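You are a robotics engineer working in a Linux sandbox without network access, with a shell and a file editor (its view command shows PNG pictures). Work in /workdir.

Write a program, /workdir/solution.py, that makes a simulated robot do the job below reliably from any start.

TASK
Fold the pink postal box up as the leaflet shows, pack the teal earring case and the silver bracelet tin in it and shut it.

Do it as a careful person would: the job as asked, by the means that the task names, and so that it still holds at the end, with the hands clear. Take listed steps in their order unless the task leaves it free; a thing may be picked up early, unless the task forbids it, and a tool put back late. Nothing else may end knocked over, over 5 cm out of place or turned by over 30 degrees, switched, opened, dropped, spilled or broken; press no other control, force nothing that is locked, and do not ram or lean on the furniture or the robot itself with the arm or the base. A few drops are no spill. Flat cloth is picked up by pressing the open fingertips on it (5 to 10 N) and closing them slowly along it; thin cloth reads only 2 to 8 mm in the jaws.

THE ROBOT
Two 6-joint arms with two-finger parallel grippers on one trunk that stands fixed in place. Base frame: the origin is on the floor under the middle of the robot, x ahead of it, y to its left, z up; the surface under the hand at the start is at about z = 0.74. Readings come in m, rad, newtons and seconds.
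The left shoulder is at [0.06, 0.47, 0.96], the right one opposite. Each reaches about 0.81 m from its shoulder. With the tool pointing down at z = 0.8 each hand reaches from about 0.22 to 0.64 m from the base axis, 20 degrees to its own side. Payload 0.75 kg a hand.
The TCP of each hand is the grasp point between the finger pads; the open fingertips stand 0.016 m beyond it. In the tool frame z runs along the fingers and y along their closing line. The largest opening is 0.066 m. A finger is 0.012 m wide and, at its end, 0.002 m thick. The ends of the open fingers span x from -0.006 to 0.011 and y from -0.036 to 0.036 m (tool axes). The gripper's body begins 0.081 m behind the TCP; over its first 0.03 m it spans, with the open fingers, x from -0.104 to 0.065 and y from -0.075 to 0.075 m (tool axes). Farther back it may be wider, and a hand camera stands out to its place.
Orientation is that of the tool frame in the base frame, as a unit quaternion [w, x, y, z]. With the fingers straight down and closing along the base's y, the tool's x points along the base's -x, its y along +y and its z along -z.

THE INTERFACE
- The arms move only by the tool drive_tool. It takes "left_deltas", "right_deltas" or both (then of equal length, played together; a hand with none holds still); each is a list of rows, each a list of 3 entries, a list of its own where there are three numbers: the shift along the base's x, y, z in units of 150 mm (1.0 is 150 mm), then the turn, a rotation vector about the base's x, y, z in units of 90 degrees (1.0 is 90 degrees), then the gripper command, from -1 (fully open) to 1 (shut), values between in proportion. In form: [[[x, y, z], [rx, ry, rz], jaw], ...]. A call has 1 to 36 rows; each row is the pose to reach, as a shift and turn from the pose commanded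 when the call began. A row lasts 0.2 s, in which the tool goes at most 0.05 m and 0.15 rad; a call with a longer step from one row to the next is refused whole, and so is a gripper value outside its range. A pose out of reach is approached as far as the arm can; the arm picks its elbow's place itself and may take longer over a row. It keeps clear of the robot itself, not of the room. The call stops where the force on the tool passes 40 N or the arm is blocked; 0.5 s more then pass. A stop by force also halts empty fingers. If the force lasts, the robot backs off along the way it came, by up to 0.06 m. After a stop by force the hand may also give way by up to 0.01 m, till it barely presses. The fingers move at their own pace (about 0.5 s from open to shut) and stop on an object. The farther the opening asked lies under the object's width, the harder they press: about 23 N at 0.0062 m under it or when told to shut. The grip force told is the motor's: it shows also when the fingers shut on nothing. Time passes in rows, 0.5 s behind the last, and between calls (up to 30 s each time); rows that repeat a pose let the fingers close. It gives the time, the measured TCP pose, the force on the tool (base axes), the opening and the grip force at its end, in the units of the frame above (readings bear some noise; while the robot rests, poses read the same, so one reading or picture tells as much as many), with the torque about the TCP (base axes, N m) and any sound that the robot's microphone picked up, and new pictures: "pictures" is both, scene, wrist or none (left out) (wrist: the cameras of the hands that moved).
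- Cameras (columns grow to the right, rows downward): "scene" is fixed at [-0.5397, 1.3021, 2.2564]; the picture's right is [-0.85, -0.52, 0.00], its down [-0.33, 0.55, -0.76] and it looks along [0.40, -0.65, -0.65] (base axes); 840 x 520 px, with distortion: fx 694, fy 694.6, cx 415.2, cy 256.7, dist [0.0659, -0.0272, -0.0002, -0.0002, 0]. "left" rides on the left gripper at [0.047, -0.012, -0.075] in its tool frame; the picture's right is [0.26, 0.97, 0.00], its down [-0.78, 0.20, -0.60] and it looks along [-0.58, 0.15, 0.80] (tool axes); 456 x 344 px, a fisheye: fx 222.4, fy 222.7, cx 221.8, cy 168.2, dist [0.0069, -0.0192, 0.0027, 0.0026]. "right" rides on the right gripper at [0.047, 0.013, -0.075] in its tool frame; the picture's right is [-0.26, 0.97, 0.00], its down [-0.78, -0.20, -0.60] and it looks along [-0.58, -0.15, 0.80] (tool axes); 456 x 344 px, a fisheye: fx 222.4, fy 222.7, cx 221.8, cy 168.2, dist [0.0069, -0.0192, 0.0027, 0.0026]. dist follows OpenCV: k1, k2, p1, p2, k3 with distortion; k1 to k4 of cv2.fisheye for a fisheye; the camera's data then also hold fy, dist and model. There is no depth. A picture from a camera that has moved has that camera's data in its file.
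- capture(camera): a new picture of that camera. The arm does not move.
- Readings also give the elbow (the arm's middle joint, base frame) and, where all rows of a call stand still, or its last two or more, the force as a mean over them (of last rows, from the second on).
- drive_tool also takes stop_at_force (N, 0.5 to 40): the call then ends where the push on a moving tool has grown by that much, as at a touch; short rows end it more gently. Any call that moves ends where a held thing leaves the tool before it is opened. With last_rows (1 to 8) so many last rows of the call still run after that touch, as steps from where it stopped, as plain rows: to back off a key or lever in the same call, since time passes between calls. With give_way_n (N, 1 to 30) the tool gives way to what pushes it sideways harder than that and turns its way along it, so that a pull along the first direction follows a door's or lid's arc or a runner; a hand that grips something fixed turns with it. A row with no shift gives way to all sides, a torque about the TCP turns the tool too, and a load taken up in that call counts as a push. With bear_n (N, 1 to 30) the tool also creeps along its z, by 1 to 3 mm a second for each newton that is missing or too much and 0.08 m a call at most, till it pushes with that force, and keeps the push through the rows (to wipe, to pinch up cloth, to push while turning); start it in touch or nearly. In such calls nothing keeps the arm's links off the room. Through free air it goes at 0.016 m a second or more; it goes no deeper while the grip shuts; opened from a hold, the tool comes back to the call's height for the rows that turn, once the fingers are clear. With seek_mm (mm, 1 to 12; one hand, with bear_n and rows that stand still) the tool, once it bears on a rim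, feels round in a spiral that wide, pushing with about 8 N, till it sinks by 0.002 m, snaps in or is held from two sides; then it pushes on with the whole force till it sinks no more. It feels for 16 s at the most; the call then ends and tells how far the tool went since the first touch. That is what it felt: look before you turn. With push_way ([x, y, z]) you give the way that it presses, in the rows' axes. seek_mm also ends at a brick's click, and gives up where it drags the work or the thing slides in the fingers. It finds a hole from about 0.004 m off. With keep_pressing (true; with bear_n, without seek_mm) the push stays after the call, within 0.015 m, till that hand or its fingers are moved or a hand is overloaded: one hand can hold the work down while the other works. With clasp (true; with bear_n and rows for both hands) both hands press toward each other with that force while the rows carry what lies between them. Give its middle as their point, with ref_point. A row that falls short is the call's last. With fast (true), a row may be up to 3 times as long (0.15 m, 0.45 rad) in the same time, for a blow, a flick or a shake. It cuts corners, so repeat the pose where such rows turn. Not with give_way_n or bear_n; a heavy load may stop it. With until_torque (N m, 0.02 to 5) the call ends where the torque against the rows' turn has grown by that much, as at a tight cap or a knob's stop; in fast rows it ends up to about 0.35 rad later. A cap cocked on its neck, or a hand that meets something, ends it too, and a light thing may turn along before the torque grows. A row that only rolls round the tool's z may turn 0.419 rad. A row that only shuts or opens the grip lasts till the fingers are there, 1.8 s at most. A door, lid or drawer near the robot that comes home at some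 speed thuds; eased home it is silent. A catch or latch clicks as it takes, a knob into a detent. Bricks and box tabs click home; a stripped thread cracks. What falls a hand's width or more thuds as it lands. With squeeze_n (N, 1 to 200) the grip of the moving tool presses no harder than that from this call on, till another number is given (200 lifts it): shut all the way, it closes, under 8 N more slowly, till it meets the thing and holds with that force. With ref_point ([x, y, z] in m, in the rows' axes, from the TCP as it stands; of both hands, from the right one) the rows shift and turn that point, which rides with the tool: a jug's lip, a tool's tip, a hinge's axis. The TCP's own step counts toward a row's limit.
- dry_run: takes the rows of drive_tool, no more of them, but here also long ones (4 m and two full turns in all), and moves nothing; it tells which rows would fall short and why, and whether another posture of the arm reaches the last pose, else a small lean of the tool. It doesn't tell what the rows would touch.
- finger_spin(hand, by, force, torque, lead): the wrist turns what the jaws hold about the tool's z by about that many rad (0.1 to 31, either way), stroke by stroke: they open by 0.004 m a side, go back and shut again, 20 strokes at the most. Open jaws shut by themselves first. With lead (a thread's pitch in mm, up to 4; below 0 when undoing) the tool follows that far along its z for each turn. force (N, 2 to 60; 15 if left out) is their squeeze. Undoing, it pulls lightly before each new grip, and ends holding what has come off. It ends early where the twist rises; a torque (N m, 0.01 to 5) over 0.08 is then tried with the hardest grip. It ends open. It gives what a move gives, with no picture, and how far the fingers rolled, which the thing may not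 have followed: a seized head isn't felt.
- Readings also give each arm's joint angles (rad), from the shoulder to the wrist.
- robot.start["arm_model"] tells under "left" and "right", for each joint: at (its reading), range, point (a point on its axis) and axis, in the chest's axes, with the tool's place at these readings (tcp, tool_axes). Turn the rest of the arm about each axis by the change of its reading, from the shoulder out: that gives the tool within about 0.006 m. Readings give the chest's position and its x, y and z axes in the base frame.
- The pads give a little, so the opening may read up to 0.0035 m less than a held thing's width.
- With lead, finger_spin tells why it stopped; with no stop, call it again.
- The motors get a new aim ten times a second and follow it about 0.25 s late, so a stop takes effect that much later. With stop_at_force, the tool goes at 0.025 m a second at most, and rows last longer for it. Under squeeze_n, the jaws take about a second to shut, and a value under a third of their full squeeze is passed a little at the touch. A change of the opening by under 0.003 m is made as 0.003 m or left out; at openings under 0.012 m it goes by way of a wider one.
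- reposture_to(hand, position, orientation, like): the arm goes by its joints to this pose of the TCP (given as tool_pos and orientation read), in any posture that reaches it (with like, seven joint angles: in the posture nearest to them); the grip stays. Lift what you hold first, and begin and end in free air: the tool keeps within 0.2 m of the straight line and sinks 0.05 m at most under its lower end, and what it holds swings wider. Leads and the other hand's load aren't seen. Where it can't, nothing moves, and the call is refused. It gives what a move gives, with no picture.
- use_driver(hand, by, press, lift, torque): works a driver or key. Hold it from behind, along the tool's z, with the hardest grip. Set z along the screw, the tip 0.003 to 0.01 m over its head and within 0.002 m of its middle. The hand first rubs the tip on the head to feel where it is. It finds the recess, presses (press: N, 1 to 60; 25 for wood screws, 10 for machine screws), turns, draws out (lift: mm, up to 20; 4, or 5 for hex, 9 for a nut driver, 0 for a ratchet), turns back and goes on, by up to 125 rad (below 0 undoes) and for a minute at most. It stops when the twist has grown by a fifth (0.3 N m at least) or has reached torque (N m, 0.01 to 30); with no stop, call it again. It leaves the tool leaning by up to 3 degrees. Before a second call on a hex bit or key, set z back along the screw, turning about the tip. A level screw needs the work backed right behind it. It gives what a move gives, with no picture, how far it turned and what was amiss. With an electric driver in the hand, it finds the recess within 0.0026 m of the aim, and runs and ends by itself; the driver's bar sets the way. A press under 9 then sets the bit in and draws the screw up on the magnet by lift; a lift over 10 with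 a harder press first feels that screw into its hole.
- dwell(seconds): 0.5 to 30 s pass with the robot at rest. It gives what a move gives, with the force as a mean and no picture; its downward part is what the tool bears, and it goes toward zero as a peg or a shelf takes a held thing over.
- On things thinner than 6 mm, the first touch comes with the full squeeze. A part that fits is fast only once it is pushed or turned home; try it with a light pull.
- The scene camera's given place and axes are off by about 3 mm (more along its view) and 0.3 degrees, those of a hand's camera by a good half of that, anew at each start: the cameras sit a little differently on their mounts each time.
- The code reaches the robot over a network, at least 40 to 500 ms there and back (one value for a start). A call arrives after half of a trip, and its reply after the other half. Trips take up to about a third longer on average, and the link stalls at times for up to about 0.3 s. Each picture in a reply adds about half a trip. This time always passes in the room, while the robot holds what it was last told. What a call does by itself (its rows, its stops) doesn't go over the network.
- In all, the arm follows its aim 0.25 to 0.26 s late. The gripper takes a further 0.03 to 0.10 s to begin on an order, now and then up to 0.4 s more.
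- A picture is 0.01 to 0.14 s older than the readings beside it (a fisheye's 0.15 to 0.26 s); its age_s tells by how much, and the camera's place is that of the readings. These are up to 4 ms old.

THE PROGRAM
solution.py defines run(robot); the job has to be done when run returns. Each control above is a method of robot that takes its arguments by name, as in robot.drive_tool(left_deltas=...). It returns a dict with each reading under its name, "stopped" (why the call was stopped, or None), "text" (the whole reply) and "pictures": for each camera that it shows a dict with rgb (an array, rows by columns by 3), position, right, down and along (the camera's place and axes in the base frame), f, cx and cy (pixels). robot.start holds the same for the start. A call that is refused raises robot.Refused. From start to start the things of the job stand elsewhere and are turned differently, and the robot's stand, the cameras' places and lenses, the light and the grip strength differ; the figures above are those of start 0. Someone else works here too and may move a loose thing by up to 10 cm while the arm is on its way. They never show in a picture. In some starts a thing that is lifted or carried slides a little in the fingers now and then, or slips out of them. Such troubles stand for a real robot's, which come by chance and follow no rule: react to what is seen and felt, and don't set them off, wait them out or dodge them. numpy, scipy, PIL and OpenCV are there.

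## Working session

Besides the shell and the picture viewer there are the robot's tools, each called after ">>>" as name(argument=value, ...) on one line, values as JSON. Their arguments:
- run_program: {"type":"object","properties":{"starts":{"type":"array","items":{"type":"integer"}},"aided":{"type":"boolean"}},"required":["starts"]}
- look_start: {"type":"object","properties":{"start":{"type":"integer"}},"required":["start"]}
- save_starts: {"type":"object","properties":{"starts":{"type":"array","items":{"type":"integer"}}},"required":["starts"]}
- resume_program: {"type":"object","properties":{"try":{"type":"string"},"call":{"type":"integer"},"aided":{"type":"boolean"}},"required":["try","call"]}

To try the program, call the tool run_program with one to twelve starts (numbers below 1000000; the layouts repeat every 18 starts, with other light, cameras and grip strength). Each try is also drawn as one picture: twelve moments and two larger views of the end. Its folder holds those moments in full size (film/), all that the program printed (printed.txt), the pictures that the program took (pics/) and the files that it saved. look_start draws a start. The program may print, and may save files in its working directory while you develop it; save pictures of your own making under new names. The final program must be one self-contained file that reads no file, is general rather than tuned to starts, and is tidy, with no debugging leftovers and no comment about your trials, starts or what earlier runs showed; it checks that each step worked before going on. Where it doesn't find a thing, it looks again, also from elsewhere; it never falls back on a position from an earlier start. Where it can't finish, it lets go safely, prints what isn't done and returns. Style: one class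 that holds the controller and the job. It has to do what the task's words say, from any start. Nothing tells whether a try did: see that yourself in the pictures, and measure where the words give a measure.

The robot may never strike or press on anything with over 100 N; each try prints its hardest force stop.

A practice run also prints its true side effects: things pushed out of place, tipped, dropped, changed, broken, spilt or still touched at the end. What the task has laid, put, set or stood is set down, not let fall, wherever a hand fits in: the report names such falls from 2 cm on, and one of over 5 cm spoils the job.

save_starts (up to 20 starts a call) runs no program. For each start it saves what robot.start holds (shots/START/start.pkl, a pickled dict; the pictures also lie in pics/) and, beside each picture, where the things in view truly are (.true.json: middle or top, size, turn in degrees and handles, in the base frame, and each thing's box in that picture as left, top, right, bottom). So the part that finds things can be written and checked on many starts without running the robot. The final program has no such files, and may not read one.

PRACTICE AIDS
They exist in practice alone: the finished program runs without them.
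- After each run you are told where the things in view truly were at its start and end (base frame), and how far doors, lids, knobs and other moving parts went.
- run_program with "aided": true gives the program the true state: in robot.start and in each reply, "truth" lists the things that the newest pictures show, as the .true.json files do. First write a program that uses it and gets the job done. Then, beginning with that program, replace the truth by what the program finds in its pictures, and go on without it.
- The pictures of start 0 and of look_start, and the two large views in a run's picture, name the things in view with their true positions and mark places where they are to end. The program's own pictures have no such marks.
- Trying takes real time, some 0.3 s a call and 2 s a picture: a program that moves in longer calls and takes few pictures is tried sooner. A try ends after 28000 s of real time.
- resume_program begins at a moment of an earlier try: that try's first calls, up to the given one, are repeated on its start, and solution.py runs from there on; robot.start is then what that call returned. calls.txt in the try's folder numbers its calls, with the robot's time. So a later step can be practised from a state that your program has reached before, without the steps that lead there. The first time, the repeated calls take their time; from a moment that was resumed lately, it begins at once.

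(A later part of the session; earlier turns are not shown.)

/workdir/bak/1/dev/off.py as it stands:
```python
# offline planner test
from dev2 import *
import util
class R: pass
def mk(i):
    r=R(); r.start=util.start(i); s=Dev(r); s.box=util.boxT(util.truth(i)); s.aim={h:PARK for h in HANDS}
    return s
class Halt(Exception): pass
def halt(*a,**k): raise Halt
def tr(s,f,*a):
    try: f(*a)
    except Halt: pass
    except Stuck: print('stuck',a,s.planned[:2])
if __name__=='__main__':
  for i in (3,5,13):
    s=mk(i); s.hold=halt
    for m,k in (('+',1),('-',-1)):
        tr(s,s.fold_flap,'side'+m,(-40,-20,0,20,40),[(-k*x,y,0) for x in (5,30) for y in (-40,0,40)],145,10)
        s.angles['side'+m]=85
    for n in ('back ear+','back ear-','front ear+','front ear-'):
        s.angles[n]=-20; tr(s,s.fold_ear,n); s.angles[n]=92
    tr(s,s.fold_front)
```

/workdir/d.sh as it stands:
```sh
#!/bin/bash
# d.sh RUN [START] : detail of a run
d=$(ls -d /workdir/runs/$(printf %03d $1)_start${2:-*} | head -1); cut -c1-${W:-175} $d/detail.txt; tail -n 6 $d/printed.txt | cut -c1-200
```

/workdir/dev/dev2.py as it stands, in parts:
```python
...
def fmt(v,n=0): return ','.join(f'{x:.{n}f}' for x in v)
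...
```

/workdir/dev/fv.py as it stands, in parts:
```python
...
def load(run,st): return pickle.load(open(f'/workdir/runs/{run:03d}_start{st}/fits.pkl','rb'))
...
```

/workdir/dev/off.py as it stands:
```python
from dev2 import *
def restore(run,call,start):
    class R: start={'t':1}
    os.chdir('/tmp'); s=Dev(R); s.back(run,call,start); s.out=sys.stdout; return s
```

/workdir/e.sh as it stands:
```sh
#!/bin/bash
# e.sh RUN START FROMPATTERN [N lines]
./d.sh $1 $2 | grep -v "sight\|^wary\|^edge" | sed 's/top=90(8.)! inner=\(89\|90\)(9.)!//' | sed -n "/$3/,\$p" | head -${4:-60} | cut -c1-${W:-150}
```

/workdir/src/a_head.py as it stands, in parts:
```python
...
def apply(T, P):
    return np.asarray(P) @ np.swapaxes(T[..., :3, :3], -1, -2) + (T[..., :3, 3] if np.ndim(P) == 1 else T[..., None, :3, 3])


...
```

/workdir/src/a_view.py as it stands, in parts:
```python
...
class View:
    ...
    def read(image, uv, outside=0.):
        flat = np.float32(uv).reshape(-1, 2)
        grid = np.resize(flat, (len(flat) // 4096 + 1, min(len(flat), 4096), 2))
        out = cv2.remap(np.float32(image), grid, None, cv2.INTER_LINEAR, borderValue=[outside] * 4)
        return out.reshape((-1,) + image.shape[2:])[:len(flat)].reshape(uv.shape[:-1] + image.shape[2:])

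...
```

>>> run_program(starts=[30,32,33,34,35,26,27], aided=true)

```text
start 30: the program ran to its end; ended at 1617 s after 532 calls; force stops 0; side effects: none; picture: runs/090_start30/film.png
truly, at the start (base frame, m): pink postal box middle [0.322, 0.154, 0.741], turned -112.0 degrees; teal earring case middle [0.597, -0.185, 0.757], turned -98.0 degrees; pink postal box inside top [0.324, 0.154, 0.743], turned -112.0 degrees; silver bracelet tin middle [0.685, -0.207, 0.757], turned -104.0 degrees; pink postal box back wall middle [0.407, 0.121, 0.741], turned to -0.0 degrees (shut 90.0, open 0.0); pink postal box right side middle [0.28, 0.047, 0.741], turned to -0.0 degrees (shut 90.0, open 0.0); pink postal box right back ear middle [0.361, 0.015, 0.741], turned to 0.0 degrees (shut 90.0, open 0.0); pink postal box front wall middle [0.238, 0.188, 0.741], turned to -0.0 degrees (shut 90.0, open 0.0); pink postal box lid middle [0.486, 0.09, 0.741], turned to -0.0 degrees (shut 90.0, open 0.0); pink postal box right front ear middle [0.198, 0.079, 0.741], turned to -0.0 degrees (shut 90.0, open 0.0); pink postal box right lid wing middle [0.451, -0.007, 0.741], turned to 0.0 degrees (shut 90.0, open 0.0); pink postal box left side middle [0.365, 0.262, 0.741], turned to -0.0 degrees (shut 90.0, open 0.0); pink postal box left back ear middle [0.446, 0.23, 0.741], turned to 0.0 degrees (shut 90.0, open 0.0); pink postal box wall top middle [0.208, 0.2, 0.741], turned to -0.0 degrees (shut 90.0, open 0.0); pink postal box left lid wing middle [0.527, 0.184, 0.741], turned to 0.0 degrees (shut 90.0, open 0.0); pink postal box inner wall middle [0.178, 0.211, 0.741], turned to -0.0 degrees (shut 90.0, open 0.0)
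truly, at the end (base frame, m): leaflet middle [0.568, 0.332, 0.873], turned -32.0 degrees; pink postal box wall top middle [0.401, -0.121, 0.8], turned to 82.3 degrees (shut 90.0, open 0.0); pink postal box front wall middle [0.401, -0.124, 0.771], turned to 89.6 degrees (shut 90.0, open 0.0); pink postal box inner wall middle [0.4, -0.117, 0.772], turned to 96.9 degrees (shut 90.0, open 0.0); pink postal box lid flap middle [0.399, -0.113, 0.768], turned to 84.5 degrees (shut 90.0, open 0.0)
truly, parts that move: pink postal box back wall turns from 90 (shut) to 0 (open) degrees: -0 at the start, -0.8 to 90.6 on the way, 88.1 at the end; pink postal box right side turns from 90 (shut) to 0 (open) degrees: -0 at the start, -0 to 153.5 on the way, 90.1 at the end; pink postal box right back ear turns from 90 (shut) to 0 (open) degrees: 0 at the start, -52.8 to 172 on the way, 90 at the end; pink postal box front wall turns from 90 (shut) to 0 (open) degrees: -0 at the start, -0 to 90.5 on the way, 89.6 at the end; pink postal box lid turns from 90 (shut) to 0 (open) degrees: -0 at the start, -0.2 to 95.3 on the way, 95.3 at the end; pink postal box right front ear turns from 90 (shut) to 0 (open) degrees: -0 at the start, -50.1 to 156 on the way, 89.6 at the end; pink postal box right lid wing turns from 90 (shut) to 0 (open) degrees: 0 at the start, 0 to 168.9 on the way, 98.3 at the end; pink postal box left side turns from 90 (shut) to 0 (open) degrees: -0 at the start, -0 to 154.9 on the way, 89.9 at the end
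The box is folded, packed and shut.

start 32: the program ran to its end; ended at 1444 s after 494 calls; force stops 0; side effects: none; picture: runs/090_start32/film.png
truly, at the start (base frame, m): pink postal box middle [0.341, 0.102, 0.741], turned -156.0 degrees; teal earring case middle [0.666, -0.165, 0.757], turned 180.0 degrees; pink postal box inside top [0.342, 0.101, 0.743], turned -156.0 degrees; silver bracelet tin middle [0.656, -0.255, 0.757], turned 174.0 degrees; pink postal box back wall middle [0.378, 0.02, 0.741], turned to -0.0 degrees (shut 90.0, open 0.0); pink postal box right side middle [0.236, 0.054, 0.741], turned to -0.0 degrees (shut 90.0, open 0.0); pink postal box front wall middle [0.303, 0.185, 0.741], turned to -0.0 degrees (shut 90.0, open 0.0); pink postal box left side middle [0.446, 0.15, 0.741], turned to -0.0 degrees (shut 90.0, open 0.0); pink postal box right back ear middle [0.272, -0.025, 0.741], turned to 0.0 degrees (shut 90.0, open 0.0); pink postal box left back ear middle [0.482, 0.07, 0.741], turned to 0.0 degrees (shut 90.0, open 0.0); pink postal box wall top middle [0.29, 0.214, 0.741], turned to -0.0 degrees (shut 90.0, open 0.0); pink postal box lid middle [0.414, -0.058, 0.741], turned to -0.0 degrees (shut 90.0, open 0.0); pink postal box right front ear middle [0.199, 0.134, 0.741], turned to -0.0 degrees (shut 90.0, open 0.0); pink postal box left front ear middle [0.41, 0.23, 0.741], turned to -0.0 degrees (shut 90.0, open 0.0); pink postal box inner wall middle [0.277, 0.243, 0.741], turned to -0.0 degrees (shut 90.0, open 0.0); pink postal box right lid wing middle [0.322, -0.103, 0.741], turned to 0.0 degrees (shut 90.0, open 0.0)
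truly, at the end (base frame, m): pink postal box inside top [0.337, 0.052, 0.743], turned 10.0 degrees; leaflet middle [0.572, 0.36, 0.873], turned -41.0 degrees; pink postal box back wall middle [0.326, 0.111, 0.771], turned to 88.0 degrees (shut 90.0, open 0.0); pink postal box left back ear middle [0.271, 0.097, 0.771], turned to 89.5 degrees (shut 90.0, open 0.0)
truly, parts that move: pink postal box back wall turns from 90 (shut) to 0 (open) degrees: -0 at the start, -0.9 to 90.5 on the way, 88 at the end; pink postal box right side turns from 90 (shut) to 0 (open) degrees: -0 at the start, -0 to 152.1 on the way, 89.8 at the end; pink postal box front wall turns from 90 (shut) to 0 (open) degrees: -0 at the start, -0 to 90.4 on the way, 89.6 at the end; pink postal box left side turns from 90 (shut) to 0 (open) degrees: -0 at the start, -0 to 157 on the way, 89.8 at the end; pink postal box right back ear turns from 90 (shut) to 0 (open) degrees: 0 at the start, -47.9 to 154.7 on the way, 89.5 at the end; pink postal box left back ear turns from 90 (shut) to 0 (open) degrees: 0 at the start, -64 to 155.4 on the way, 89.5 at the end; pink postal box wall top turns from 90 (shut) to 0 (open) degrees: -0 at the start, -0 to 97.5 on the way, 83 at the end; pink postal box lid turns from 90 (shut) to 0 (open) degrees: -0 at the start, -0.1 to 94.9 on the way, 94.8 at the end
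The box is folded, packed and shut.

start 33: the program ran to its end; ended at 1532 s after 528 calls; force stops 3, the hardest at 44 N; side effects: none; picture: runs/090_start33/film.png
truly, at the start (base frame, m): pink postal box middle [0.323, 0.171, 0.741], turned -121.0 degrees; teal earring case middle [0.662, -0.156, 0.757], turned 74.0 degrees; pink postal box inside top [0.325, 0.17, 0.743], turned -121.0 degrees; silver bracelet tin middle [0.579, -0.122, 0.757], turned 68.0 degrees; pink postal box back wall middle [0.401, 0.125, 0.741], turned to -0.0 degrees (shut 90.0, open 0.0); pink postal box left back ear middle [0.458, 0.226, 0.741], turned to 0.0 degrees (shut 90.0, open 0.0); pink postal box left side middle [0.383, 0.271, 0.741], turned to -0.0 degrees (shut 90.0, open 0.0); pink postal box lid middle [0.475, 0.081, 0.741], turned to -0.0 degrees (shut 90.0, open 0.0); pink postal box front wall middle [0.245, 0.218, 0.741], turned to -0.0 degrees (shut 90.0, open 0.0); pink postal box left lid wing middle [0.53, 0.168, 0.741], turned to 0.0 degrees (shut 90.0, open 0.0); pink postal box right back ear middle [0.34, 0.027, 0.741], turned to 0.0 degrees (shut 90.0, open 0.0); pink postal box right side middle [0.264, 0.072, 0.741], turned to -0.0 degrees (shut 90.0, open 0.0); pink postal box left front ear middle [0.307, 0.315, 0.741], turned to -0.0 degrees (shut 90.0, open 0.0); pink postal box wall top middle [0.218, 0.234, 0.741], turned to -0.0 degrees (shut 90.0, open 0.0); pink postal box right lid wing middle [0.425, -0.009, 0.741], turned to 0.0 degrees (shut 90.0, open 0.0); pink postal box right front ear middle [0.189, 0.117, 0.741], turned to -0.0 degrees (shut 90.0, open 0.0)
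truly, at the end (base frame, m): pink postal box middle [0.321, 0.11, 0.741], turned -155.0 degrees; pink postal box inside top [0.321, 0.108, 0.743], turned -155.0 degrees; silver bracelet tin middle [0.278, 0.089, 0.752], turned 63.0 degrees; pink postal box wall top middle [0.296, 0.163, 0.8], turned to 82.0 degrees (shut 90.0, open 0.0); pink postal box left front ear middle [0.348, 0.187, 0.771], turned to 89.6 degrees (shut 90.0, open 0.0); pink postal box lid flap middle [0.3, 0.155, 0.784], turned to 91.5 degrees (shut 90.0, open 0.0); pink postal box front wall middle [0.294, 0.166, 0.771], turned to 89.6 degrees (shut 90.0, open 0.0); pink postal box inner wall middle [0.298, 0.159, 0.772], turned to 97.2 degrees (shut 90.0, open 0.0); pink postal box left lid wing middle [0.395, 0.141, 0.784], turned to 94.4 degrees (shut 90.0, open 0.0); pink postal box lid middle [0.324, 0.103, 0.804], turned to 87.6 degrees (shut 90.0, open 0.0); pink postal box left side middle [0.399, 0.146, 0.771], turned to 89.6 degrees (shut 90.0, open 0.0)
truly, parts that move: pink postal box back wall turns from 90 (shut) to 0 (open) degrees: -0 at the start, -0.8 to 90.5 on the way, 87.6 at the end; pink postal box left back ear turns from 90 (shut) to 0 (open) degrees: 0 at the start, -55.5 to 153.8 on the way, 89.5 at the end; pink postal box left side turns from 90 (shut) to 0 (open) degrees: -0 at the start, -0 to 154.2 on the way, 89.6 at the end; pink postal box lid turns from 90 (shut) to 0 (open) degrees: -0 at the start, -0.2 to 87.6 on the way, 87.6 at the end; pink postal box front wall turns from 90 (shut) to 0 (open) degrees: -0 at the start, -0.1 to 90.5 on the way, 89.6 at the end; pink postal box left lid wing turns from 90 (shut) to 0 (open) degrees: 0 at the start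, 0 to 166.9 on the way, 94.4 at the end; pink postal box right back ear turns from 90 (shut) to 0 (open) degrees: 0 at the start, -49 to 154.1 on the way, 89.4 at the end; pink postal box right side turns from 90 (shut) to 0 (open) degrees: -0 at the start, -0 to 152.5 on the way, 89.2 at the end
shutting the lid: stopped in row 10 (left hand): the force on the tool passed its limit at 40 N (the readings are from after the stop); the commanded pose is now the measured one
shutting the lid: stopped in row 16 (left hand): the force on the tool passed its limit at 44 N (the readings are from after the stop); the commanded pose is now the measured one
shutting the lid: stopped in row 17 (left hand): the force on the tool passed its limit at 40 N (the readings are from after the stop); the commanded pose is now the measured one
The box is folded, packed and shut.

start 34: the program ran to its end; ended at 1795 s after 580 calls; force stops 0; side effects: none; picture: runs/090_start34/film.png
truly, at the start (base frame, m): pink postal box middle [0.349, 0.157, 0.741], turned -136.0 degrees; teal earring case middle [0.57, -0.121, 0.757], turned -69.0 degrees; pink postal box inside top [0.35, 0.156, 0.743], turned -136.0 degrees; silver bracelet tin middle [0.657, -0.098, 0.757], turned -75.0 degrees; pink postal box front wall middle [0.286, 0.223, 0.741], turned to -0.0 degrees (shut 90.0, open 0.0); pink postal box wall top middle [0.264, 0.246, 0.741], turned to -0.0 degrees (shut 90.0, open 0.0); pink postal box right front ear middle [0.205, 0.14, 0.741], turned to -0.0 degrees (shut 90.0, open 0.0); pink postal box right side middle [0.266, 0.077, 0.741], turned to -0.0 degrees (shut 90.0, open 0.0); pink postal box inner wall middle [0.242, 0.269, 0.741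], turned to -0.0 degrees (shut 90.0, open 0.0); pink postal box back wall middle [0.412, 0.092, 0.741], turned to -0.0 degrees (shut 90.0, open 0.0); pink postal box left front ear middle [0.372, 0.301, 0.741], turned to -0.0 degrees (shut 90.0, open 0.0); pink postal box left side middle [0.433, 0.238, 0.741], turned to -0.0 degrees (shut 90.0, open 0.0); pink postal box right back ear middle [0.327, 0.014, 0.741], turned to 0.0 degrees (shut 90.0, open 0.0); pink postal box left back ear middle [0.493, 0.174, 0.741], turned to 0.0 degrees (shut 90.0, open 0.0); pink postal box lid middle [0.472, 0.03, 0.741], turned to -0.0 degrees (shut 90.0, open 0.0); pink postal box right lid wing middle [0.4, -0.043, 0.741], turned to 0.0 degrees (shut 90.0, open 0.0)
truly, at the end (base frame, m): pink postal box inside top [0.34, 0.152, 0.743], turned -161.0 degrees; pink postal box wall top middle [0.32, 0.209, 0.8], turned to 84.0 degrees (shut 90.0, open 0.0); pink postal box front wall middle [0.319, 0.212, 0.771], turned to 89.5 degrees (shut 90.0, open 0.0); pink postal box inner wall middle [0.321, 0.205, 0.772], turned to 95.3 degrees (shut 90.0, open 0.0); pink postal box lid flap middle [0.323, 0.201, 0.768], turned to 84.5 degrees (shut 90.0, open 0.0); pink postal box lid middle [0.342, 0.147, 0.796], turned to 95.3 degrees (shut 90.0, open 0.0); pink postal box left side middle [0.421, 0.182, 0.771], turned to 90.0 degrees (shut 90.0, open 0.0); pink postal box right lid wing middle [0.268, 0.123, 0.776], turned to 101.3 degrees (shut 90.0, open 0.0); pink postal box right side middle [0.258, 0.125, 0.771], turned to 89.9 degrees (shut 90.0, open 0.0)
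truly, parts that move: pink postal box front wall turns from 90 (shut) to 0 (open) degrees: -0 at the start, -1.2 to 90.4 on the way, 89.5 at the end; pink postal box wall top turns from 90 (shut) to 0 (open) degrees: -0 at the start, -0 to 97.7 on the way, 84 at the end; pink postal box right front ear turns from 90 (shut) to 0 (open) degrees: -0 at the start, -57.9 to 152.5 on the way, 89.6 at the end; pink postal box right side turns from 90 (shut) to 0 (open) degrees: -0 at the start, -0 to 154.9 on the way, 89.9 at the end; pink postal box inner wall turns from 90 (shut) to 0 (open) degrees: -0 at the start, -0 to 109.3 on the way, 95.3 at the end; pink postal box back wall turns from 90 (shut) to 0 (open) degrees: -0 at the start, -0.9 to 90.4 on the way, 88 at the end; pink postal box left front ear turns from 90 (shut) to 0 (open) degrees: -0 at the start, -63.1 to 154.3 on the way, 89.6 at the end; pink postal box left side turns from 90 (shut) to 0 (open) degrees: -0 at the start, -0 to 156.5 on the way, 90 at the end
The box is folded, packed and shut.

start 35: the program ran to its end; ended at 1669 s after 582 calls; force stops 0; side effects: none; picture: runs/090_start35/film.png
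truly, at the start (base frame, m): pink postal box middle [0.305, 0.269, 0.741], turned -158.0 degrees; teal earring case middle [0.579, -0.133, 0.757], turned -24.0 degrees; pink postal box inside top [0.306, 0.267, 0.743], turned -158.0 degrees; silver bracelet tin middle [0.625, -0.055, 0.757], turned -30.0 degrees; pink postal box back wall middle [0.339, 0.185, 0.741], turned to -0.0 degrees (shut 90.0, open 0.0); pink postal box left back ear middle [0.445, 0.231, 0.741], turned to 0.0 degrees (shut 90.0, open 0.0); pink postal box left side middle [0.412, 0.313, 0.741], turned to -0.0 degrees (shut 90.0, open 0.0); pink postal box lid middle [0.372, 0.106, 0.741], turned to -0.0 degrees (shut 90.0, open 0.0); pink postal box front wall middle [0.271, 0.353, 0.741], turned to -0.0 degrees (shut 90.0, open 0.0); pink postal box right back ear middle [0.231, 0.144, 0.741], turned to 0.0 degrees (shut 90.0, open 0.0); pink postal box right side middle [0.198, 0.225, 0.741], turned to -0.0 degrees (shut 90.0, open 0.0); pink postal box left lid wing middle [0.468, 0.142, 0.741], turned to 0.0 degrees (shut 90.0, open 0.0); pink postal box left front ear middle [0.379, 0.394, 0.741], turned to -0.0 degrees (shut 90.0, open 0.0); pink postal box wall top middle [0.258, 0.383, 0.741], turned to -0.0 degrees (shut 90.0, open 0.0); pink postal box right lid wing middle [0.278, 0.064, 0.741], turned to 0.0 degrees (shut 90.0, open 0.0); pink postal box right front ear middle [0.165, 0.306, 0.741], turned to -0.0 degrees (shut 90.0, open 0.0)
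truly, at the end (base frame, m): pink postal box middle [0.465, -0.042, 0.741], turned 177.0 degrees; leaflet middle [0.53, 0.446, 0.873], turned -32.0 degrees
truly, parts that move: pink postal box back wall turns from 90 (shut) to 0 (open) degrees: -0 at the start, -1 to 90.5 on the way, 88 at the end; pink postal box left back ear turns from 90 (shut) to 0 (open) degrees: 0 at the start, -47.8 to 155.5 on the way, 89.5 at the end; pink postal box left side turns from 90 (shut) to 0 (open) degrees: -0 at the start, -0 to 152 on the way, 90 at the end; pink postal box lid turns from 90 (shut) to 0 (open) degrees: -0 at the start, -2.1 to 95.3 on the way, 95.3 at the end; pink postal box front wall turns from 90 (shut) to 0 (open) degrees: -0 at the start, -0 to 90.5 on the way, 89.6 at the end; pink postal box right back ear turns from 90 (shut) to 0 (open) degrees: 0 at the start, -42.6 to 158.8 on the way, 89.5 at the end; pink postal box right side turns from 90 (shut) to 0 (open) degrees: -0 at the start, -0 to 150.7 on the way, 89.8 at the end; pink postal box left lid wing turns from 90 (shut) to 0 (open) degrees: 0 at the start, 0 to 169.1 on the way, 95.3 at the end
packing the bracelet tin: the box is not where it was
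The box is folded, packed and shut.

start 26: the program ran to its end; ended at 1404 s after 467 calls; force stops 0; side effects: none; picture: runs/090_start26/film.png
truly, at the start (base frame, m): pink postal box middle [0.449, 0.04, 0.741], turned -170.0 degrees; teal earring case middle [0.365, -0.303, 0.757], turned -132.0 degrees; pink postal box inside top [0.45, 0.038, 0.743], turned -170.0 degrees; silver bracelet tin middle [0.426, -0.37, 0.757], turned -138.0 degrees; grey order pad middle [0.395, -0.337, 0.744], turned -138.0 degrees; pink postal box right side middle [0.335, 0.02, 0.741], turned to -0.0 degrees (shut 90.0, open 0.0); pink postal box right front ear middle [0.321, 0.106, 0.741], turned to -0.0 degrees (shut 90.0, open 0.0); pink postal box right back ear middle [0.35, -0.066, 0.741], turned to 0.0 degrees (shut 90.0, open 0.0); pink postal box front wall middle [0.434, 0.129, 0.741], turned to -0.0 degrees (shut 90.0, open 0.0); pink postal box wall top middle [0.428, 0.161, 0.741], turned to -0.0 degrees (shut 90.0, open 0.0); pink postal box lid flap middle [0.493, -0.214, 0.741], turned to -0.0 degrees (shut 90.0, open 0.0); pink postal box back wall middle [0.465, -0.05, 0.741], turned to -0.0 degrees (shut 90.0, open 0.0); pink postal box inner wall middle [0.423, 0.192, 0.741], turned to -0.0 degrees (shut 90.0, open 0.0); pink postal box right lid wing middle [0.378, -0.154, 0.741], turned to 0.0 degrees (shut 90.0, open 0.0); pink postal box lid middle [0.479, -0.134, 0.741], turned to -0.0 degrees (shut 90.0, open 0.0); pink postal box left side middle [0.563, 0.059, 0.741], turned to -0.0 degrees (shut 90.0, open 0.0)
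truly, at the end (base frame, m): pink postal box middle [0.338, 0.107, 0.742], turned -158.0 degrees; teal earring case middle [0.365, -0.303, 0.757], turned -132.0 degrees; pink postal box inside top [0.338, 0.105, 0.743], turned -158.0 degrees; silver bracelet tin middle [0.426, -0.37, 0.757], turned -138.0 degrees; grey order pad middle [0.395, -0.337, 0.744], turned -138.0 degrees; pink postal box inner wall middle [0.279, 0.25, 0.742], turned to -0.1 degrees (shut 90.0, open 0.0); pink postal box left front ear middle [0.374, 0.185, 0.775], turned to 87.8 degrees (shut 90.0, open 0.0); pink postal box wall top middle [0.291, 0.221, 0.742], turned to -0.0 degrees (shut 90.0, open 0.0); pink postal box front wall middle [0.304, 0.191, 0.742], turned to 0.1 degrees (shut 90.0, open 0.0); pink postal box right front ear middle [0.261, 0.144, 0.77], turned to 78.8 degrees (shut 90.0, open 0.0); pink postal box left side middle [0.423, 0.141, 0.77], turned to 79.3 degrees (shut 90.0, open 0.0)
truly, parts that move: pink postal box right side turns from 90 (shut) to 0 (open) degrees: -0 at the start, -0 to 152.7 on the way, 90.8 at the end; pink postal box right front ear turns from 90 (shut) to 0 (open) degrees: -0 at the start, -50.3 to 151.6 on the way, 78.8 at the end; pink postal box right back ear turns from 90 (shut) to 0 (open) degrees: 0 at the start, -50.3 to 153.7 on the way, 89.2 at the end; pink postal box front wall turns from 90 (shut) to 0 (open) degrees: -0 at the start, -0 to 0.5 on the way, 0.1 at the end; pink postal box wall top turns from 90 (shut) to 0 (open) degrees: -0 at the start, -0.1 to -0 on the way, -0 at the end; pink postal box lid flap turns from 90 (shut) to 0 (open) degrees: -0 at the start, -0 to -0 on the way, 0 at the end; pink postal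 box back wall turns from 90 (shut) to 0 (open) degrees: -0 at the start, -0 to 0.3 on the way, -0 at the end; pink postal box inner wall turns from 90 (shut) to 0 (open) degrees: -0 at the start, -0.1 to -0 on the way, -0.1 at the end
turning an ear in: the box is not where it was
turning an ear in: the box is not where it was
Given up: locking the inner wall did not work. Not done: locking the inner wall, raising a wing, raising a wing, raising the flap, raising the back wall, packing the earring case, packing the bracelet tin, shutting the lid

start 27: the program ran to its end; ended at 1432 s after 481 calls; force stops 1, the hardest at 40 N; side effects: none; picture: runs/090_start27/film.png
truly, at the start (base frame, m): pink postal box middle [0.408, 0.032, 0.741], turned 143.0 degrees; teal earring case middle [0.507, -0.364, 0.757], turned 69.0 degrees; pink postal box inside top [0.407, 0.031, 0.743], turned 143.0 degrees; silver bracelet tin middle [0.427, -0.322, 0.757], turned 63.0 degrees; grey order pad middle [0.467, -0.343, 0.744], turned 63.0 degrees; pink postal box back wall middle [0.354, -0.041, 0.741], turned to -0.0 degrees (shut 90.0, open 0.0); pink postal box right back ear middle [0.263, 0.03, 0.741], turned to 0.0 degrees (shut 90.0, open 0.0); pink postal box left lid wing middle [0.384, -0.173, 0.741], turned to 0.0 degrees (shut 90.0, open 0.0); pink postal box right side middle [0.315, 0.101, 0.741], turned to -0.0 degrees (shut 90.0, open 0.0); pink postal box lid middle [0.303, -0.11, 0.741], turned to -0.0 degrees (shut 90.0, open 0.0); pink postal box right lid wing middle [0.219, -0.051, 0.741], turned to 0.0 degrees (shut 90.0, open 0.0); pink postal box front wall middle [0.462, 0.105, 0.741], turned to -0.0 degrees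 (shut 90.0, open 0.0); pink postal box left back ear middle [0.448, -0.107, 0.741], turned to 0.0 degrees (shut 90.0, open 0.0); pink postal box left side middle [0.501, -0.037, 0.741], turned to -0.0 degrees (shut 90.0, open 0.0); pink postal box right front ear middle [0.367, 0.171, 0.741], turned to -0.0 degrees (shut 90.0, open 0.0); pink postal box lid flap middle [0.255, -0.174, 0.741], turned to -0.0 degrees (shut 90.0, open 0.0)
truly, at the end (base frame, m): pink postal box middle [0.366, 0.082, 0.741], turned -149.0 degrees; pink postal box inside top [0.367, 0.081, 0.743], turned -149.0 degrees; grey order pad middle [0.467, -0.343, 0.744], turned 63.0 degrees; pink postal box wall top middle [0.336, 0.132, 0.8], turned to 79.4 degrees (shut 90.0, open 0.0); pink postal box front wall middle [0.334, 0.135, 0.771], turned to 89.6 degrees (shut 90.0, open 0.0); pink postal box inner wall middle [0.338, 0.129, 0.772], turned to 99.8 degrees (shut 90.0, open 0.0); pink postal box lid flap middle [0.34, 0.125, 0.769], turned to 84.6 degrees (shut 90.0, open 0.0); pink postal box left side middle [0.44, 0.126, 0.771], turned to 89.9 degrees (shut 90.0, open 0.0)
truly, parts that move: pink postal box back wall turns from 90 (shut) to 0 (open) degrees: -0 at the start, -0.7 to 90.5 on the way, 88 at the end; pink postal box right back ear turns from 90 (shut) to 0 (open) degrees: 0 at the start, -36.1 to 153 on the way, 89.5 at the end; pink postal box left lid wing turns from 90 (shut) to 0 (open) degrees: 0 at the start, 0 to 170.3 on the way, 95.7 at the end; pink postal box right side turns from 90 (shut) to 0 (open) degrees: -0 at the start, -0 to 149.1 on the way, 89.9 at the end; pink postal box lid turns from 90 (shut) to 0 (open) degrees: -0 at the start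, -0.7 to 95.4 on the way, 95.2 at the end; pink postal box right lid wing turns from 90 (shut) to 0 (open) degrees: 0 at the start, 0 to 166.2 on the way, 92.8 at the end; pink postal box front wall turns from 90 (shut) to 0 (open) degrees: -0 at the start, -0.1 to 90.5 on the way, 89.6 at the end; pink postal box left back ear turns from 90 (shut) to 0 (open) degrees: 0 at the start, -68.2 to 155.3 on the way, 89.5 at the end
locking the inner wall: stopped in row 7 (right hand): the force on the tool passed its limit at 40 N (the readings are from after the stop); the commanded pose is now the measured one
The box is folded, packed and shut.
```

```bash
cd /workdir; cat > s.sh <<'EOF'
#!/bin/bash
for d in runs/$(printf %03d $1)_start*; do f=$d/detail.txt; echo "${d##*start}: $(grep '^==' $f | awk '{printf "%s ", substr($2,1,2) substr($4,1,2)}' | tr ' ' '\n' | uniq -c | awk '{printf "%s%s ",$2,$1}')| plans $(grep '^plan' $f | awk '$3>3{printf "%s ", $3}')| slides $(grep -c '^slide' $f) | $(grep END $f)"; done
EOF
chmod +x s.sh; ./s.sh 90; ./e.sh 90 33 "== packing the brac" 75
```

```text
26: rasi2 tuea6 loin5 | plans 3.3 3.3 3.1 4.0 | slides 3 | END 467 t 1403.4 real 939
27: rasi2 tuea4 liin1 loin2 rawi2 rafl1 raba1 paea1 pabr1 shli1 | plans 3.9 4.4 3.7 | slides 6 | END 481 t 1432.2 real 895
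30: rasi2 tuea5 liin1 loin1 rawi2 rafl1 raba1 paea1 pabr1 shli1 | plans | slides 8 | END 532 t 1617.3 real 976
32: rasi2 tuea4 liin1 loin1 rawi2 rafl1 raba1 paea1 pabr1 shli1 | plans | slides 8 | END 494 t 1444.4 real 858
33: rasi2 tuea4 liin1 loin1 rawi2 rafl1 raba1 paea1 pabr1 shli3 | plans 5.0 3.1 | slides 8 | END 528 t 1532.2 real 947
34: rasi2 tuea4 liin1 loin1 rawi2 rafl1 raba1 paea1 pabr1 shli1 | plans 4.5 | slides 13 | END 580 t 1794.7 real 1051
35: rasi2 tuea4 liin1 loin1 rawi2 rafl1 raba1 paea1 pabr2 shli1 | plans 4.5 3.8 | slides 12 | END 582 t 1668.6 real 984
== packing the bracelet tin #432 t=1293 real=826
  locate #433  tin 0.60 at 0.582,-0.113 err 2,7,23
plan right 2.6 at 0.32,0.11,203
pack #433 right -20 -10 0 0.005130441195832712
  locate #435  tin 0.78 at 0.581,-0.113 err 1,7,23
  look #443 r sh 0.92 n 105 err 3,-6,0,1.3 
  locate #451  tin 0.70 at 0.271,0.084 err -3,3,28
  inspect #456  sh 0.84 n 569 err 1,-5,0,0.6  eB+=88(84)!
== shutting the lid #456 t=1359 real=855
plan right 0.5 at 0.32,0.11,203
shut #456 right [15.  0.  0. -1.] [-15.   0. -15.   1.]
  look #457 l sh 0.75 n 211 err 2,-4,0,0.7 
lack #463 l-0,2,1 r-1,2,-2
lack #464 l1,-1,-1 r-1,0,1
lack #465 l-2,3,3 r0,0,2
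lack #466 l1,-0,0 r1,-4,3
lack #467 l1,1,0 r1,-4,2
lack #468 l-1,1,0 r-2,1,3
lack #469 l-1,0,-0 r-1,0,0
lack #470 l-0,0,0 r-1,0,0
  inspect #474  sh 0.86 n 147 err 2,-5,0,0.3  back=89(90) lid=54(52) flap=56(56)
lack #479 l2,1,0
lack #480 l1,-0,1
lack #481 l1,-1,-0
lack #482 r-1,1,-0 l-1,-1,0
lack #483 r-0,-0,-0 l-1,2,-1
lack #484 r2,-3,-0 l1,-1,1
lack #485 r1,-3,0 l1,0,-2
  inspect #488  sh 0.77 n 159 err 2,-5,0,0.1  back=87(87) lid=90(78)! flap=100(96)!
   >> 491 stopped in row 10 (left hand): the force on the tool passed its limit at 40 N (the readings are from after the stop); the commanded pose is 
RECOVER 491 None []
  inspect #501  sh 0.82 n 301 err 1,-5,0,0.3  back=87(87) lid=85(84) flap=98(94)
== shutting the lid #501 t=1458 real=918
plan left 0.1 at 0.32,0.11,205
   >> 503 stopped in row 16 (left hand): the force on the tool passed its limit at 44 N (the readings are from after the stop); the commanded pose is 
RECOVER 503 None []
  inspect #513  sh 0.85 n 317 err 1,-4,0,0.4  back=88(87) lid=85(85) flap=98(93)! w+=104(110)!
== shutting the lid #513 t=1487 real=931
plan left 0.5 at 0.32,0.11,205
   >> 516 stopped in row 17 (left hand): the force on the tool passed its limit at 40 N (the readings are from after the stop); the commanded pose is 
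RECOVER 516 None []
  inspect #526  sh 0.88 n 299 err 1,-4,0,0.8  back=87(88) lid=87(88) flap=98(92)! w+=104(120)!
END 528 t 1532.2 real 947
shutting the lid: stopped in row 10 (left hand): the force on the tool passed its limit at 40 N (the readings are from after the stop); the commanded 
shutting the lid: stopped in row 16 (left hand): the force on the tool passed its limit at 44 N (the readings are from after the stop); the commanded 
shutting the lid: stopped in row 17 (left hand): the force on the tool passed its limit at 40 N (the readings are from after the stop); the commanded 
The box is folded, packed and shut.
```

```bash
cd /workdir && ./d.sh 90 26 | grep -v "sight\|^edge\|stroke" | sed -n '/== turning an ear/,$p' | cut -c1-165 | head -84
```

```text
== turning an ear in #80 t=294 real=175
plan right 0.5 at 0.44,0.03,191
  look #82 l sh 0.97 n 111 err 5,6,0,-0.9 
  look #87 r sh 0.90 n 57 err 5,5,0,-0.9 
  inspect #104  sh 0.89 n 501 err 3,5,0,-0.9 eB+=88(90)
== turning an ear in #104 t=362 real=221
slide #104 left 0.0 by -0.02,0.03,-24
  look #106 l sh 0.91 n 123 err 5,4,1,-0.7 
wary #114 side+ 0 90
wary #114 front ear+ 4 -27
  inspect #114  sh 0.80 n 316 err 1,6,0,-0.8 
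plan left 0.4 at 0.42,0.06,167
  look #117 r sh 0.89 n 83 err -1,5,-0,-0.5 
  look #122 l sh 0.09 n 15 err 1,2,-0,-0.6 
other #122 0.03 -7 [ 0.042 -0.005]
RECOVER 122 None []
  inspect #133  sh 0.83 n 432 err 0,6,0,-0.6 
== turning an ear in #133 t=446 real=270
plan left 3.3 at 0.40,0.05,169
  look #134 r sh 0.85 n 122 err 0,6,-0,-0.6 
  look #138 l sh 0.14 n 12 err 2,4,-0,-0.9 
other #138 0.01 -105 [0.04  0.003]
RECOVER 138 None []
  inspect #150  sh 0.90 n 451 err 0,6,0,-0.8 
== turning an ear in #150 t=494 real=296
slide #150 left 0.0 by -0.00,-0.00,36
  look #152 l sh 0.96 n 136 err 3,4,1,-0.6 
  inspect #160  sh 0.86 n 413 err 5,4,0,-1.0 eB-=-0(-3)
plan left 3.3 at 0.39,0.05,205
  look #162 r sh 0.88 n 118 err 2,6,0,-0.5 
  look #167 l sh 0.67 n 62 err 4,4,-0,-0.5 
  inspect #183  sh 0.88 n 474 err 5,5,0,-0.8 eF+=88(89) eB-=-0(-3)
== turning an ear in #183 t=608 real=365
slide #183 left 0.0 by -0.04,0.06,0
  look #185 l sh 0.92 n 155 err 5,5,-1,-0.9 
wary #193 front 0 0
wary #193 top 0 0
wary #193 inner 2 103
  inspect #193  sh 0.72 n 383 err 4,4,0,-0.6 eB-=-0(-3)
plan left 0.4 at 0.35,0.11,205
  look #196 r sh 0.72 n 90 err 4,3,1,-1.0 
  look #201 l sh 0.66 n 82 err 7,1,-1,-0.3 
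wary #217 side- 0 85
wary #217 back ear- 0 89
  inspect #217  sh 0.85 n 459 err 3,5,0,-0.7 eB-=89(86)
== turning an ear in #217 t=727 real=440
plan left 0.3 at 0.34,0.11,201
  look #218 r sh 0.70 n 128 err 3,5,1,-0.9 
  look #222 l sh 0.55 n 95 err 1,3,0,-1.1 
wary #238 front 181 53
wary #238 top 48 17
wary #238 inner 0 0
wary #238 front 169 52
wary #238 top 64 17
wary #238 inner 0 0
wary #238 front 166 51
wary #238 top 67 17
wary #238 inner 0 0
wary #238 front 167 52
wary #238 top 66 17
wary #238 inner 0 0
wary #238 front 166 51
wary #238 top 67 17
wary #238 inner 0 0
  inspect #238  sh 0.70 n 442 err 2,4,0,-0.8 front=52(0)! top=8(-0)! inner=8(-0)! eF-=88(88)
== locking the inner wall #238 t=793 real=511
plan left 2.1 at 0.34,0.11,202
  look #239 r sh 0.74 n 138 err 3,5,0,-0.6 
  look #242 l sh 0.67 n 130 err 3,5,-0,-1.1 
  look #264 r sh 0.63 n 103 err 1,4,1,-0.5 
wary #286 front 21 -1
wary #286 top 0 98
wary #286 inner 5 100
wary #286 side+ 1 90
wary #286 front ear+ 0 89
  inspect #286  sh 0.70 n 467 err 2,4,0,-1.0 front=-1(0) top=90(-0)! inner=90(-0)! eF+=89(79)! eF-=91(88)
== locking the inner wall #286 t=911 real=575
plan left 2.5 at 0.34,0.11,201
  look #288 r sh 0.62 n 125 err 2,4,1,-0.5 
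  look #293 l sh 0.38 n 119 err 3,3,-0,-0.7 
other #293 0.4 1 [-0.001 -0.001]
  look #310 r sh 0.68 n 99 err 0,4,1,-0.4 
wary #332 front 42 -5
wary #332 top 0 80
```

```bash
cd /workdir/dev && cat > it.py <<'EOF'
from off import *
import re
for f in sorted(sum([glob.glob(f'/workdir/runs/{int(r):03d}_start*') for r in sys.argv[1:]],[])):
    st=pickle.load(open(f+'/states.pkl','rb')); ks=sorted(k for k in st if k!='lens'); S=pickle.loads(st[ks[-1]]); D=open(f+'/detail.txt').read().splitlines()
    if not S.get('packed'): continue
    sh=[int(re.search(r'#(\d+)',l)[1]) for l in D if l.startswith('== shut')]
    if not sh: continue
    S0=pickle.loads(st[sh[0]]); tr=[apply(inv(S0['tpose']),S0['T'][n]['centre'])[:2]*1e3 for n in('teal earring case','silver bracelet tin')]
    print(f[14:],*[f'{fmt(T[:2,3]*1e3)}({fmt(t)})' for T,t in zip(S['packed'].values(),tr)],[' '.join(l.split()[2:5]) for l in D if l.startswith('pack ')],'w',round(S0['tang']['wing-']),round(S0['tang']['wing+']),*re.findall(r'(?:back|lid)=\S+',[l for l in D if 'inspect' in l][-1]))
EOF
python3 it.py 87 89 90
```

```text
087_start20 35,1(33,4) -36,2(-37,3) ['right -10 -10', 'right -20 -20'] w 98 94 back=87(88) lid=92(95)
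087_start23 34,1(31,-1) -36,1(-34,3) ['right 20 20', 'right -20 -20'] w 97 94 back=86(88) lid=94(94)
087_start29 37,2(38,3) -36,0(-40,2) ['right -30 -20', 'right -30 -20'] w 99 95 back=87(90) lid=72(67)!
087_start31 34,2(33,2) -33,6(-34,6) ['right -50 -40', 'right -20 -20'] w 94 99 back=86(88) lid=66(64)
089_start19 38,-1(37,-0) -39,3(-41,3) ['right 20 20', 'right -20 -20'] w 99 97 back=87(88) lid=90(95)!
089_start22 -38,1(-39,3) 32,3(29,3) ['right -40 -30', 'right -20 -10'] w 99 102 back=87(88) lid=95(95)
089_start24 36,2(35,3) -35,2(-35,2) ['right -20 -20', 'right 40 20'] w 96 94 back=88(88) lid=90(95)!
089_start25 39,4(39,3) -32,1(-31,2) ['right 10 10', 'right -30 -30'] w 94 94 back=88(88) lid=91(95)!
089_start28 -35,4(-36,3) 41,0(34,-1) ['right -40 -40', 'right -40 -20'] w 96 103 back=88(88) lid=93(94)
090_start27 32,3(29,4) -40,0(-40,3) ['right -10 -10', 'right -30 -30'] w 96 93 back=88(88) lid=91(95)!
090_start30 -35,1(-34,1) 29,5(29,5) ['right -20 -20', 'right -50 -50'] w 93 98 back=88(88) lid=90(95)!
090_start32 37,4(39,4) -33,5(-35,3) ['right 30 20', 'right -20 -20'] w 96 98 back=85(88) lid=95(95)
090_start33 -29,2(-29,1) 48,3(49,2) ['right -40 -40', 'right -20 -10'] w 95 103 back=87(88) lid=87(88)
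090_start34 40,-1(41,2) -31,-2(-29,1) ['right -20 -20', 'right 40 40'] w 97 102 back=87(88) lid=94(95)
090_start35 -33,5(-32,3) 37,1(37,1) ['right 20 20', 'right 40 20', 'right 40 20'] w 96 103 back=87(88) lid=93(95)
```

```bash
cd /workdir/dev && cat fv.py | head -40; python3 fv.py 90,26,122 90,26,138 90,26,238 90,26,222 90,26,217
```

```text
# fv.py run,start,call ... : pictures of fits with the model's edges (green: found, red: not)
from off import *
import util
def load(run,st): return pickle.load(open(f'/workdir/runs/{run:03d}_start{st}/fits.pkl','rb'))
def draw(v,box,angles,T,label,k=1.4):
    im=v.pic['rgb'].copy(); im[v.cover>0]=(im[v.cover>0]*.6+[0,0,50]).astype(np.uint8); im=cv2.resize(im,None,fx=k,fy=k,interpolation=cv2.INTER_CUBIC)
    i,P,uv,nrm,ends=v.edges(box_frames(box,angles),T)
    if len(uv):
        off,st=v.steps(uv,nrm,ends,2); hit=st[:,np.abs(off)<=1.5].max(1)>.35
        for u,hh,e in zip(uv,hit,ends): cv2.circle(im,tuple(np.int32(((u+.5)*k-.5)*8).tolist()),12 if e else 6,(0,255,0) if hh else (255,0,0) if e else (0,0,255),-1,cv2.LINE_AA,3)
    cv2.putText(im,label,(4,16),0,.55,(255,255,0),1,cv2.LINE_AA); return im
if __name__=='__main__':
    ims=[]
    for a in sys.argv[1:]:
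        run,st,n=map(int,a.split(','))
        for f in load(run,st):
            if f['n']==n and f['what'] in('look','inspect'):
                for v,T in zip(f['views'],f['fit']['cameras']): ims.append(draw(Dev.unpack(v),f['fit']['box'],f['fit']['angles'],T,f"{st} #{n} {f['fit']['share']:.2f}"))
    util.sheet('viz',ims,cols=2 if len(ims)<5 else 3,scale=1 if len(ims)<5 else .8)
```

View /workdir/pics/viz.png

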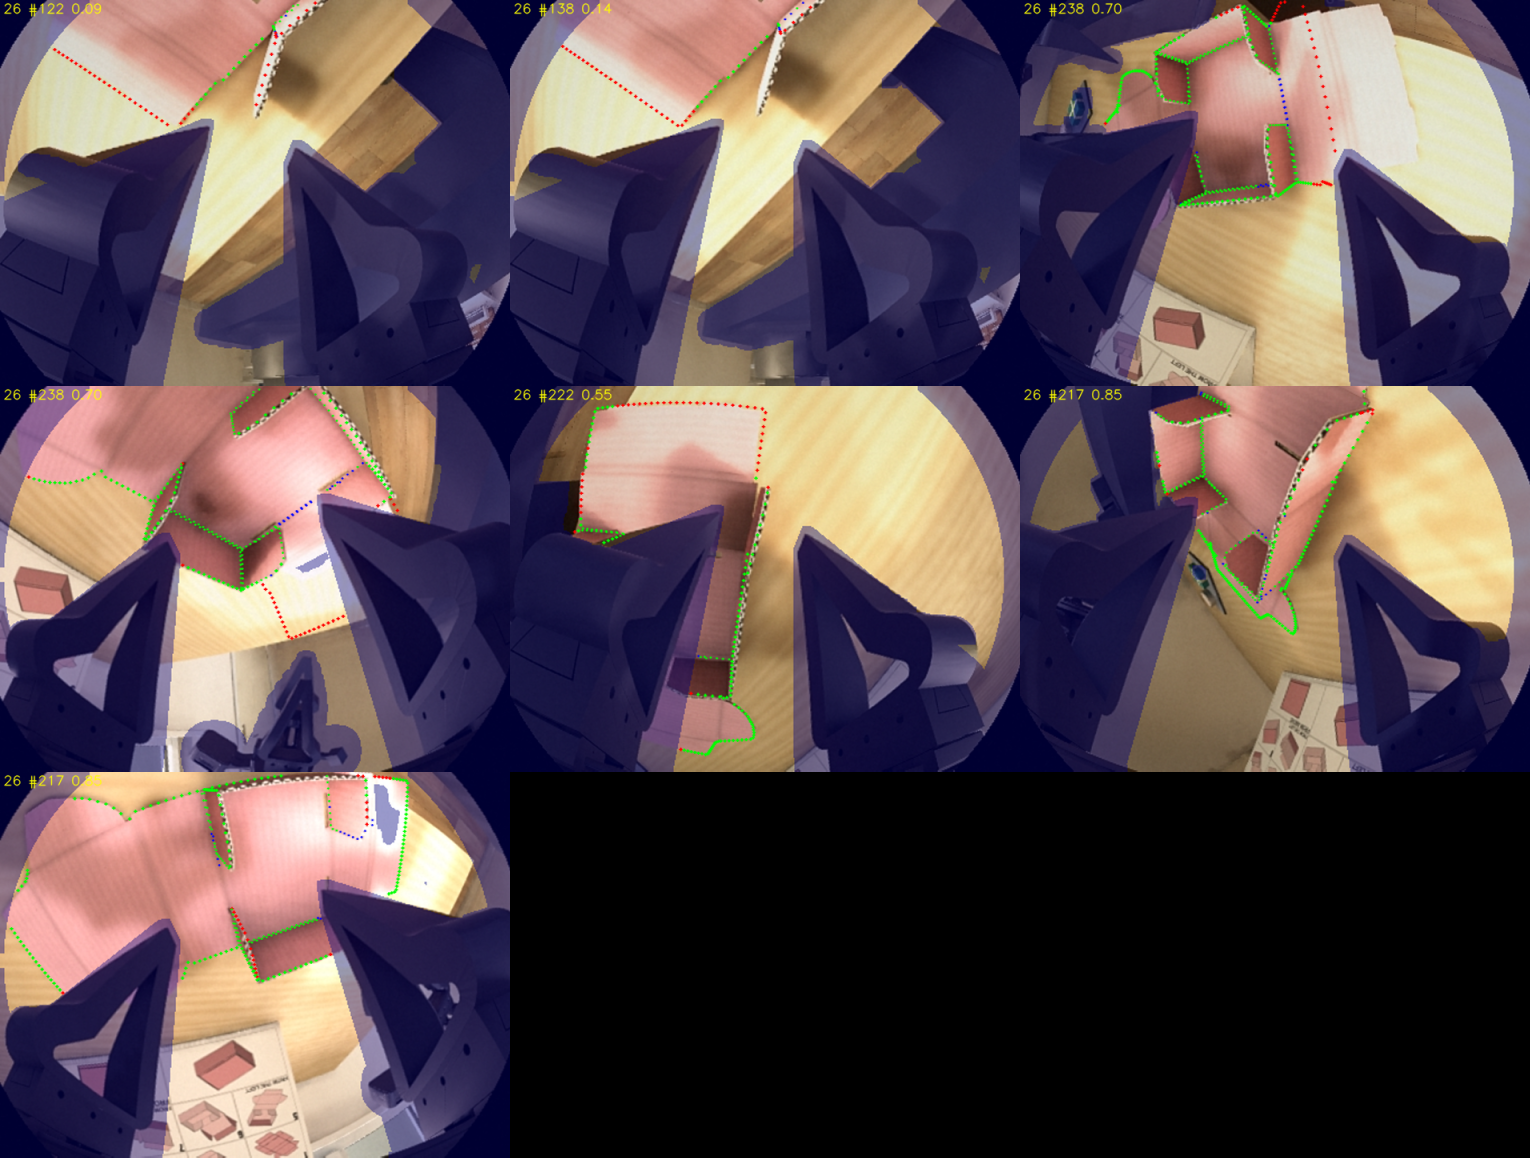

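```bash
cd /workdir/dev && python3 - <<'EOF'
from fv import *
F=load(90,26)
def pic(n,k=0): return [f for f in F if f['n']==n and f['what'] in('look','inspect')][0]['views'][k]
for n,k,pts in ((122,0,[(90,50),(110,60),(120,40),(70,80),(100,110),(200,130)]),(238,0,[(300,50),(320,100),(260,100),(400,120),(300,200),(130,320)]),(238,1,[(270,160),(260,190),(200,220),(200,300)]),(222,0,[(120,50),(150,100),(300,100)])):
    v=pic(n,k); im=cv2.GaussianBlur(v[0]['rgb'],(0,0),1.5); print(n,v[2],[tuple(im[y,x].tolist()) for x,y in pts],'max',np.percentile(im.reshape(-1,3),99.8,axis=0))
for run,sts in ((90,(26,27,30,32,33,34,35)),(89,(19,22,24,25,28)),(87,(20,23,29,31))):
  for st in sts:
    out=[]
    V=[v for f in load(run,st) for v in f['views']][::3]
    for h in HANDS:
        M=np.array([cv2.GaussianBlur(v[0]['rgb'],(0,0),1.5).reshape(-1,3).max(0) for v in V if v[2]==h]); out.append(f'{h[0]} {fmt(np.percentile(M,30,axis=0))} / {fmt(np.percentile(M,90,axis=0))}')
    print(st,*out,sep=' | ')
EOF
```

```text
122 left [(217, 211, 200), (219, 205, 189), (205, 141, 127), (217, 217, 177), (222, 222, 182), (231, 231, 189)] max [235. 236. 212.]
238 left [(222, 221, 212), (226, 223, 213), (220, 160, 148), (227, 228, 193), (58, 42, 33), (202, 188, 159)] max [229. 229. 216.]
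238 right [(252, 246, 248), (251, 245, 221), (251, 222, 166), (236, 221, 201)] max [255. 247. 248.]
222 left [(225, 201, 186), (193, 132, 124), (241, 221, 158)] max [243. 233. 199.]
26 | l 244,236,220 / 255,254,244 | r 255,252,248 / 255,255,255
27 | l 246,216,194 / 255,239,235 | r 248,243,240 / 255,255,255
30 | l 255,250,206 / 255,255,252 | r 233,237,209 / 251,255,253
32 | l 242,216,174 / 255,241,232 | r 255,254,239 / 255,255,255
33 | l 245,230,212 / 255,255,254 | r 251,240,233 / 255,255,255
34 | l 236,235,236 / 255,255,255 | r 247,248,248 / 255,255,255
35 | l 255,254,249 / 255,255,255 | r 231,229,226 / 254,251,253
19 | l 254,250,228 / 255,255,254 | r 248,241,213 / 255,255,243
22 | l 248,247,246 / 255,255,255 | r 245,241,232 / 255,253,249
24 | l 255,247,234 / 255,255,255 | r 255,255,254 / 255,255,255
25 | l 255,255,249 / 255,255,255 | r 255,255,255 / 255,255,255
28 | l 255,250,231 / 255,255,255 | r 255,252,240 / 255,255,255
20 | l 233,220,202 / 244,244,242 | r 255,255,255 / 255,255,255
23 | l 255,255,231 / 255,255,254 | r 255,255,230 / 255,255,255
29 | l 226,219,207 / 253,252,250 | r 253,236,226 / 255,255,255
31 | l 255,255,224 / 255,255,255 | r 255,255,250 / 255,255,255
```

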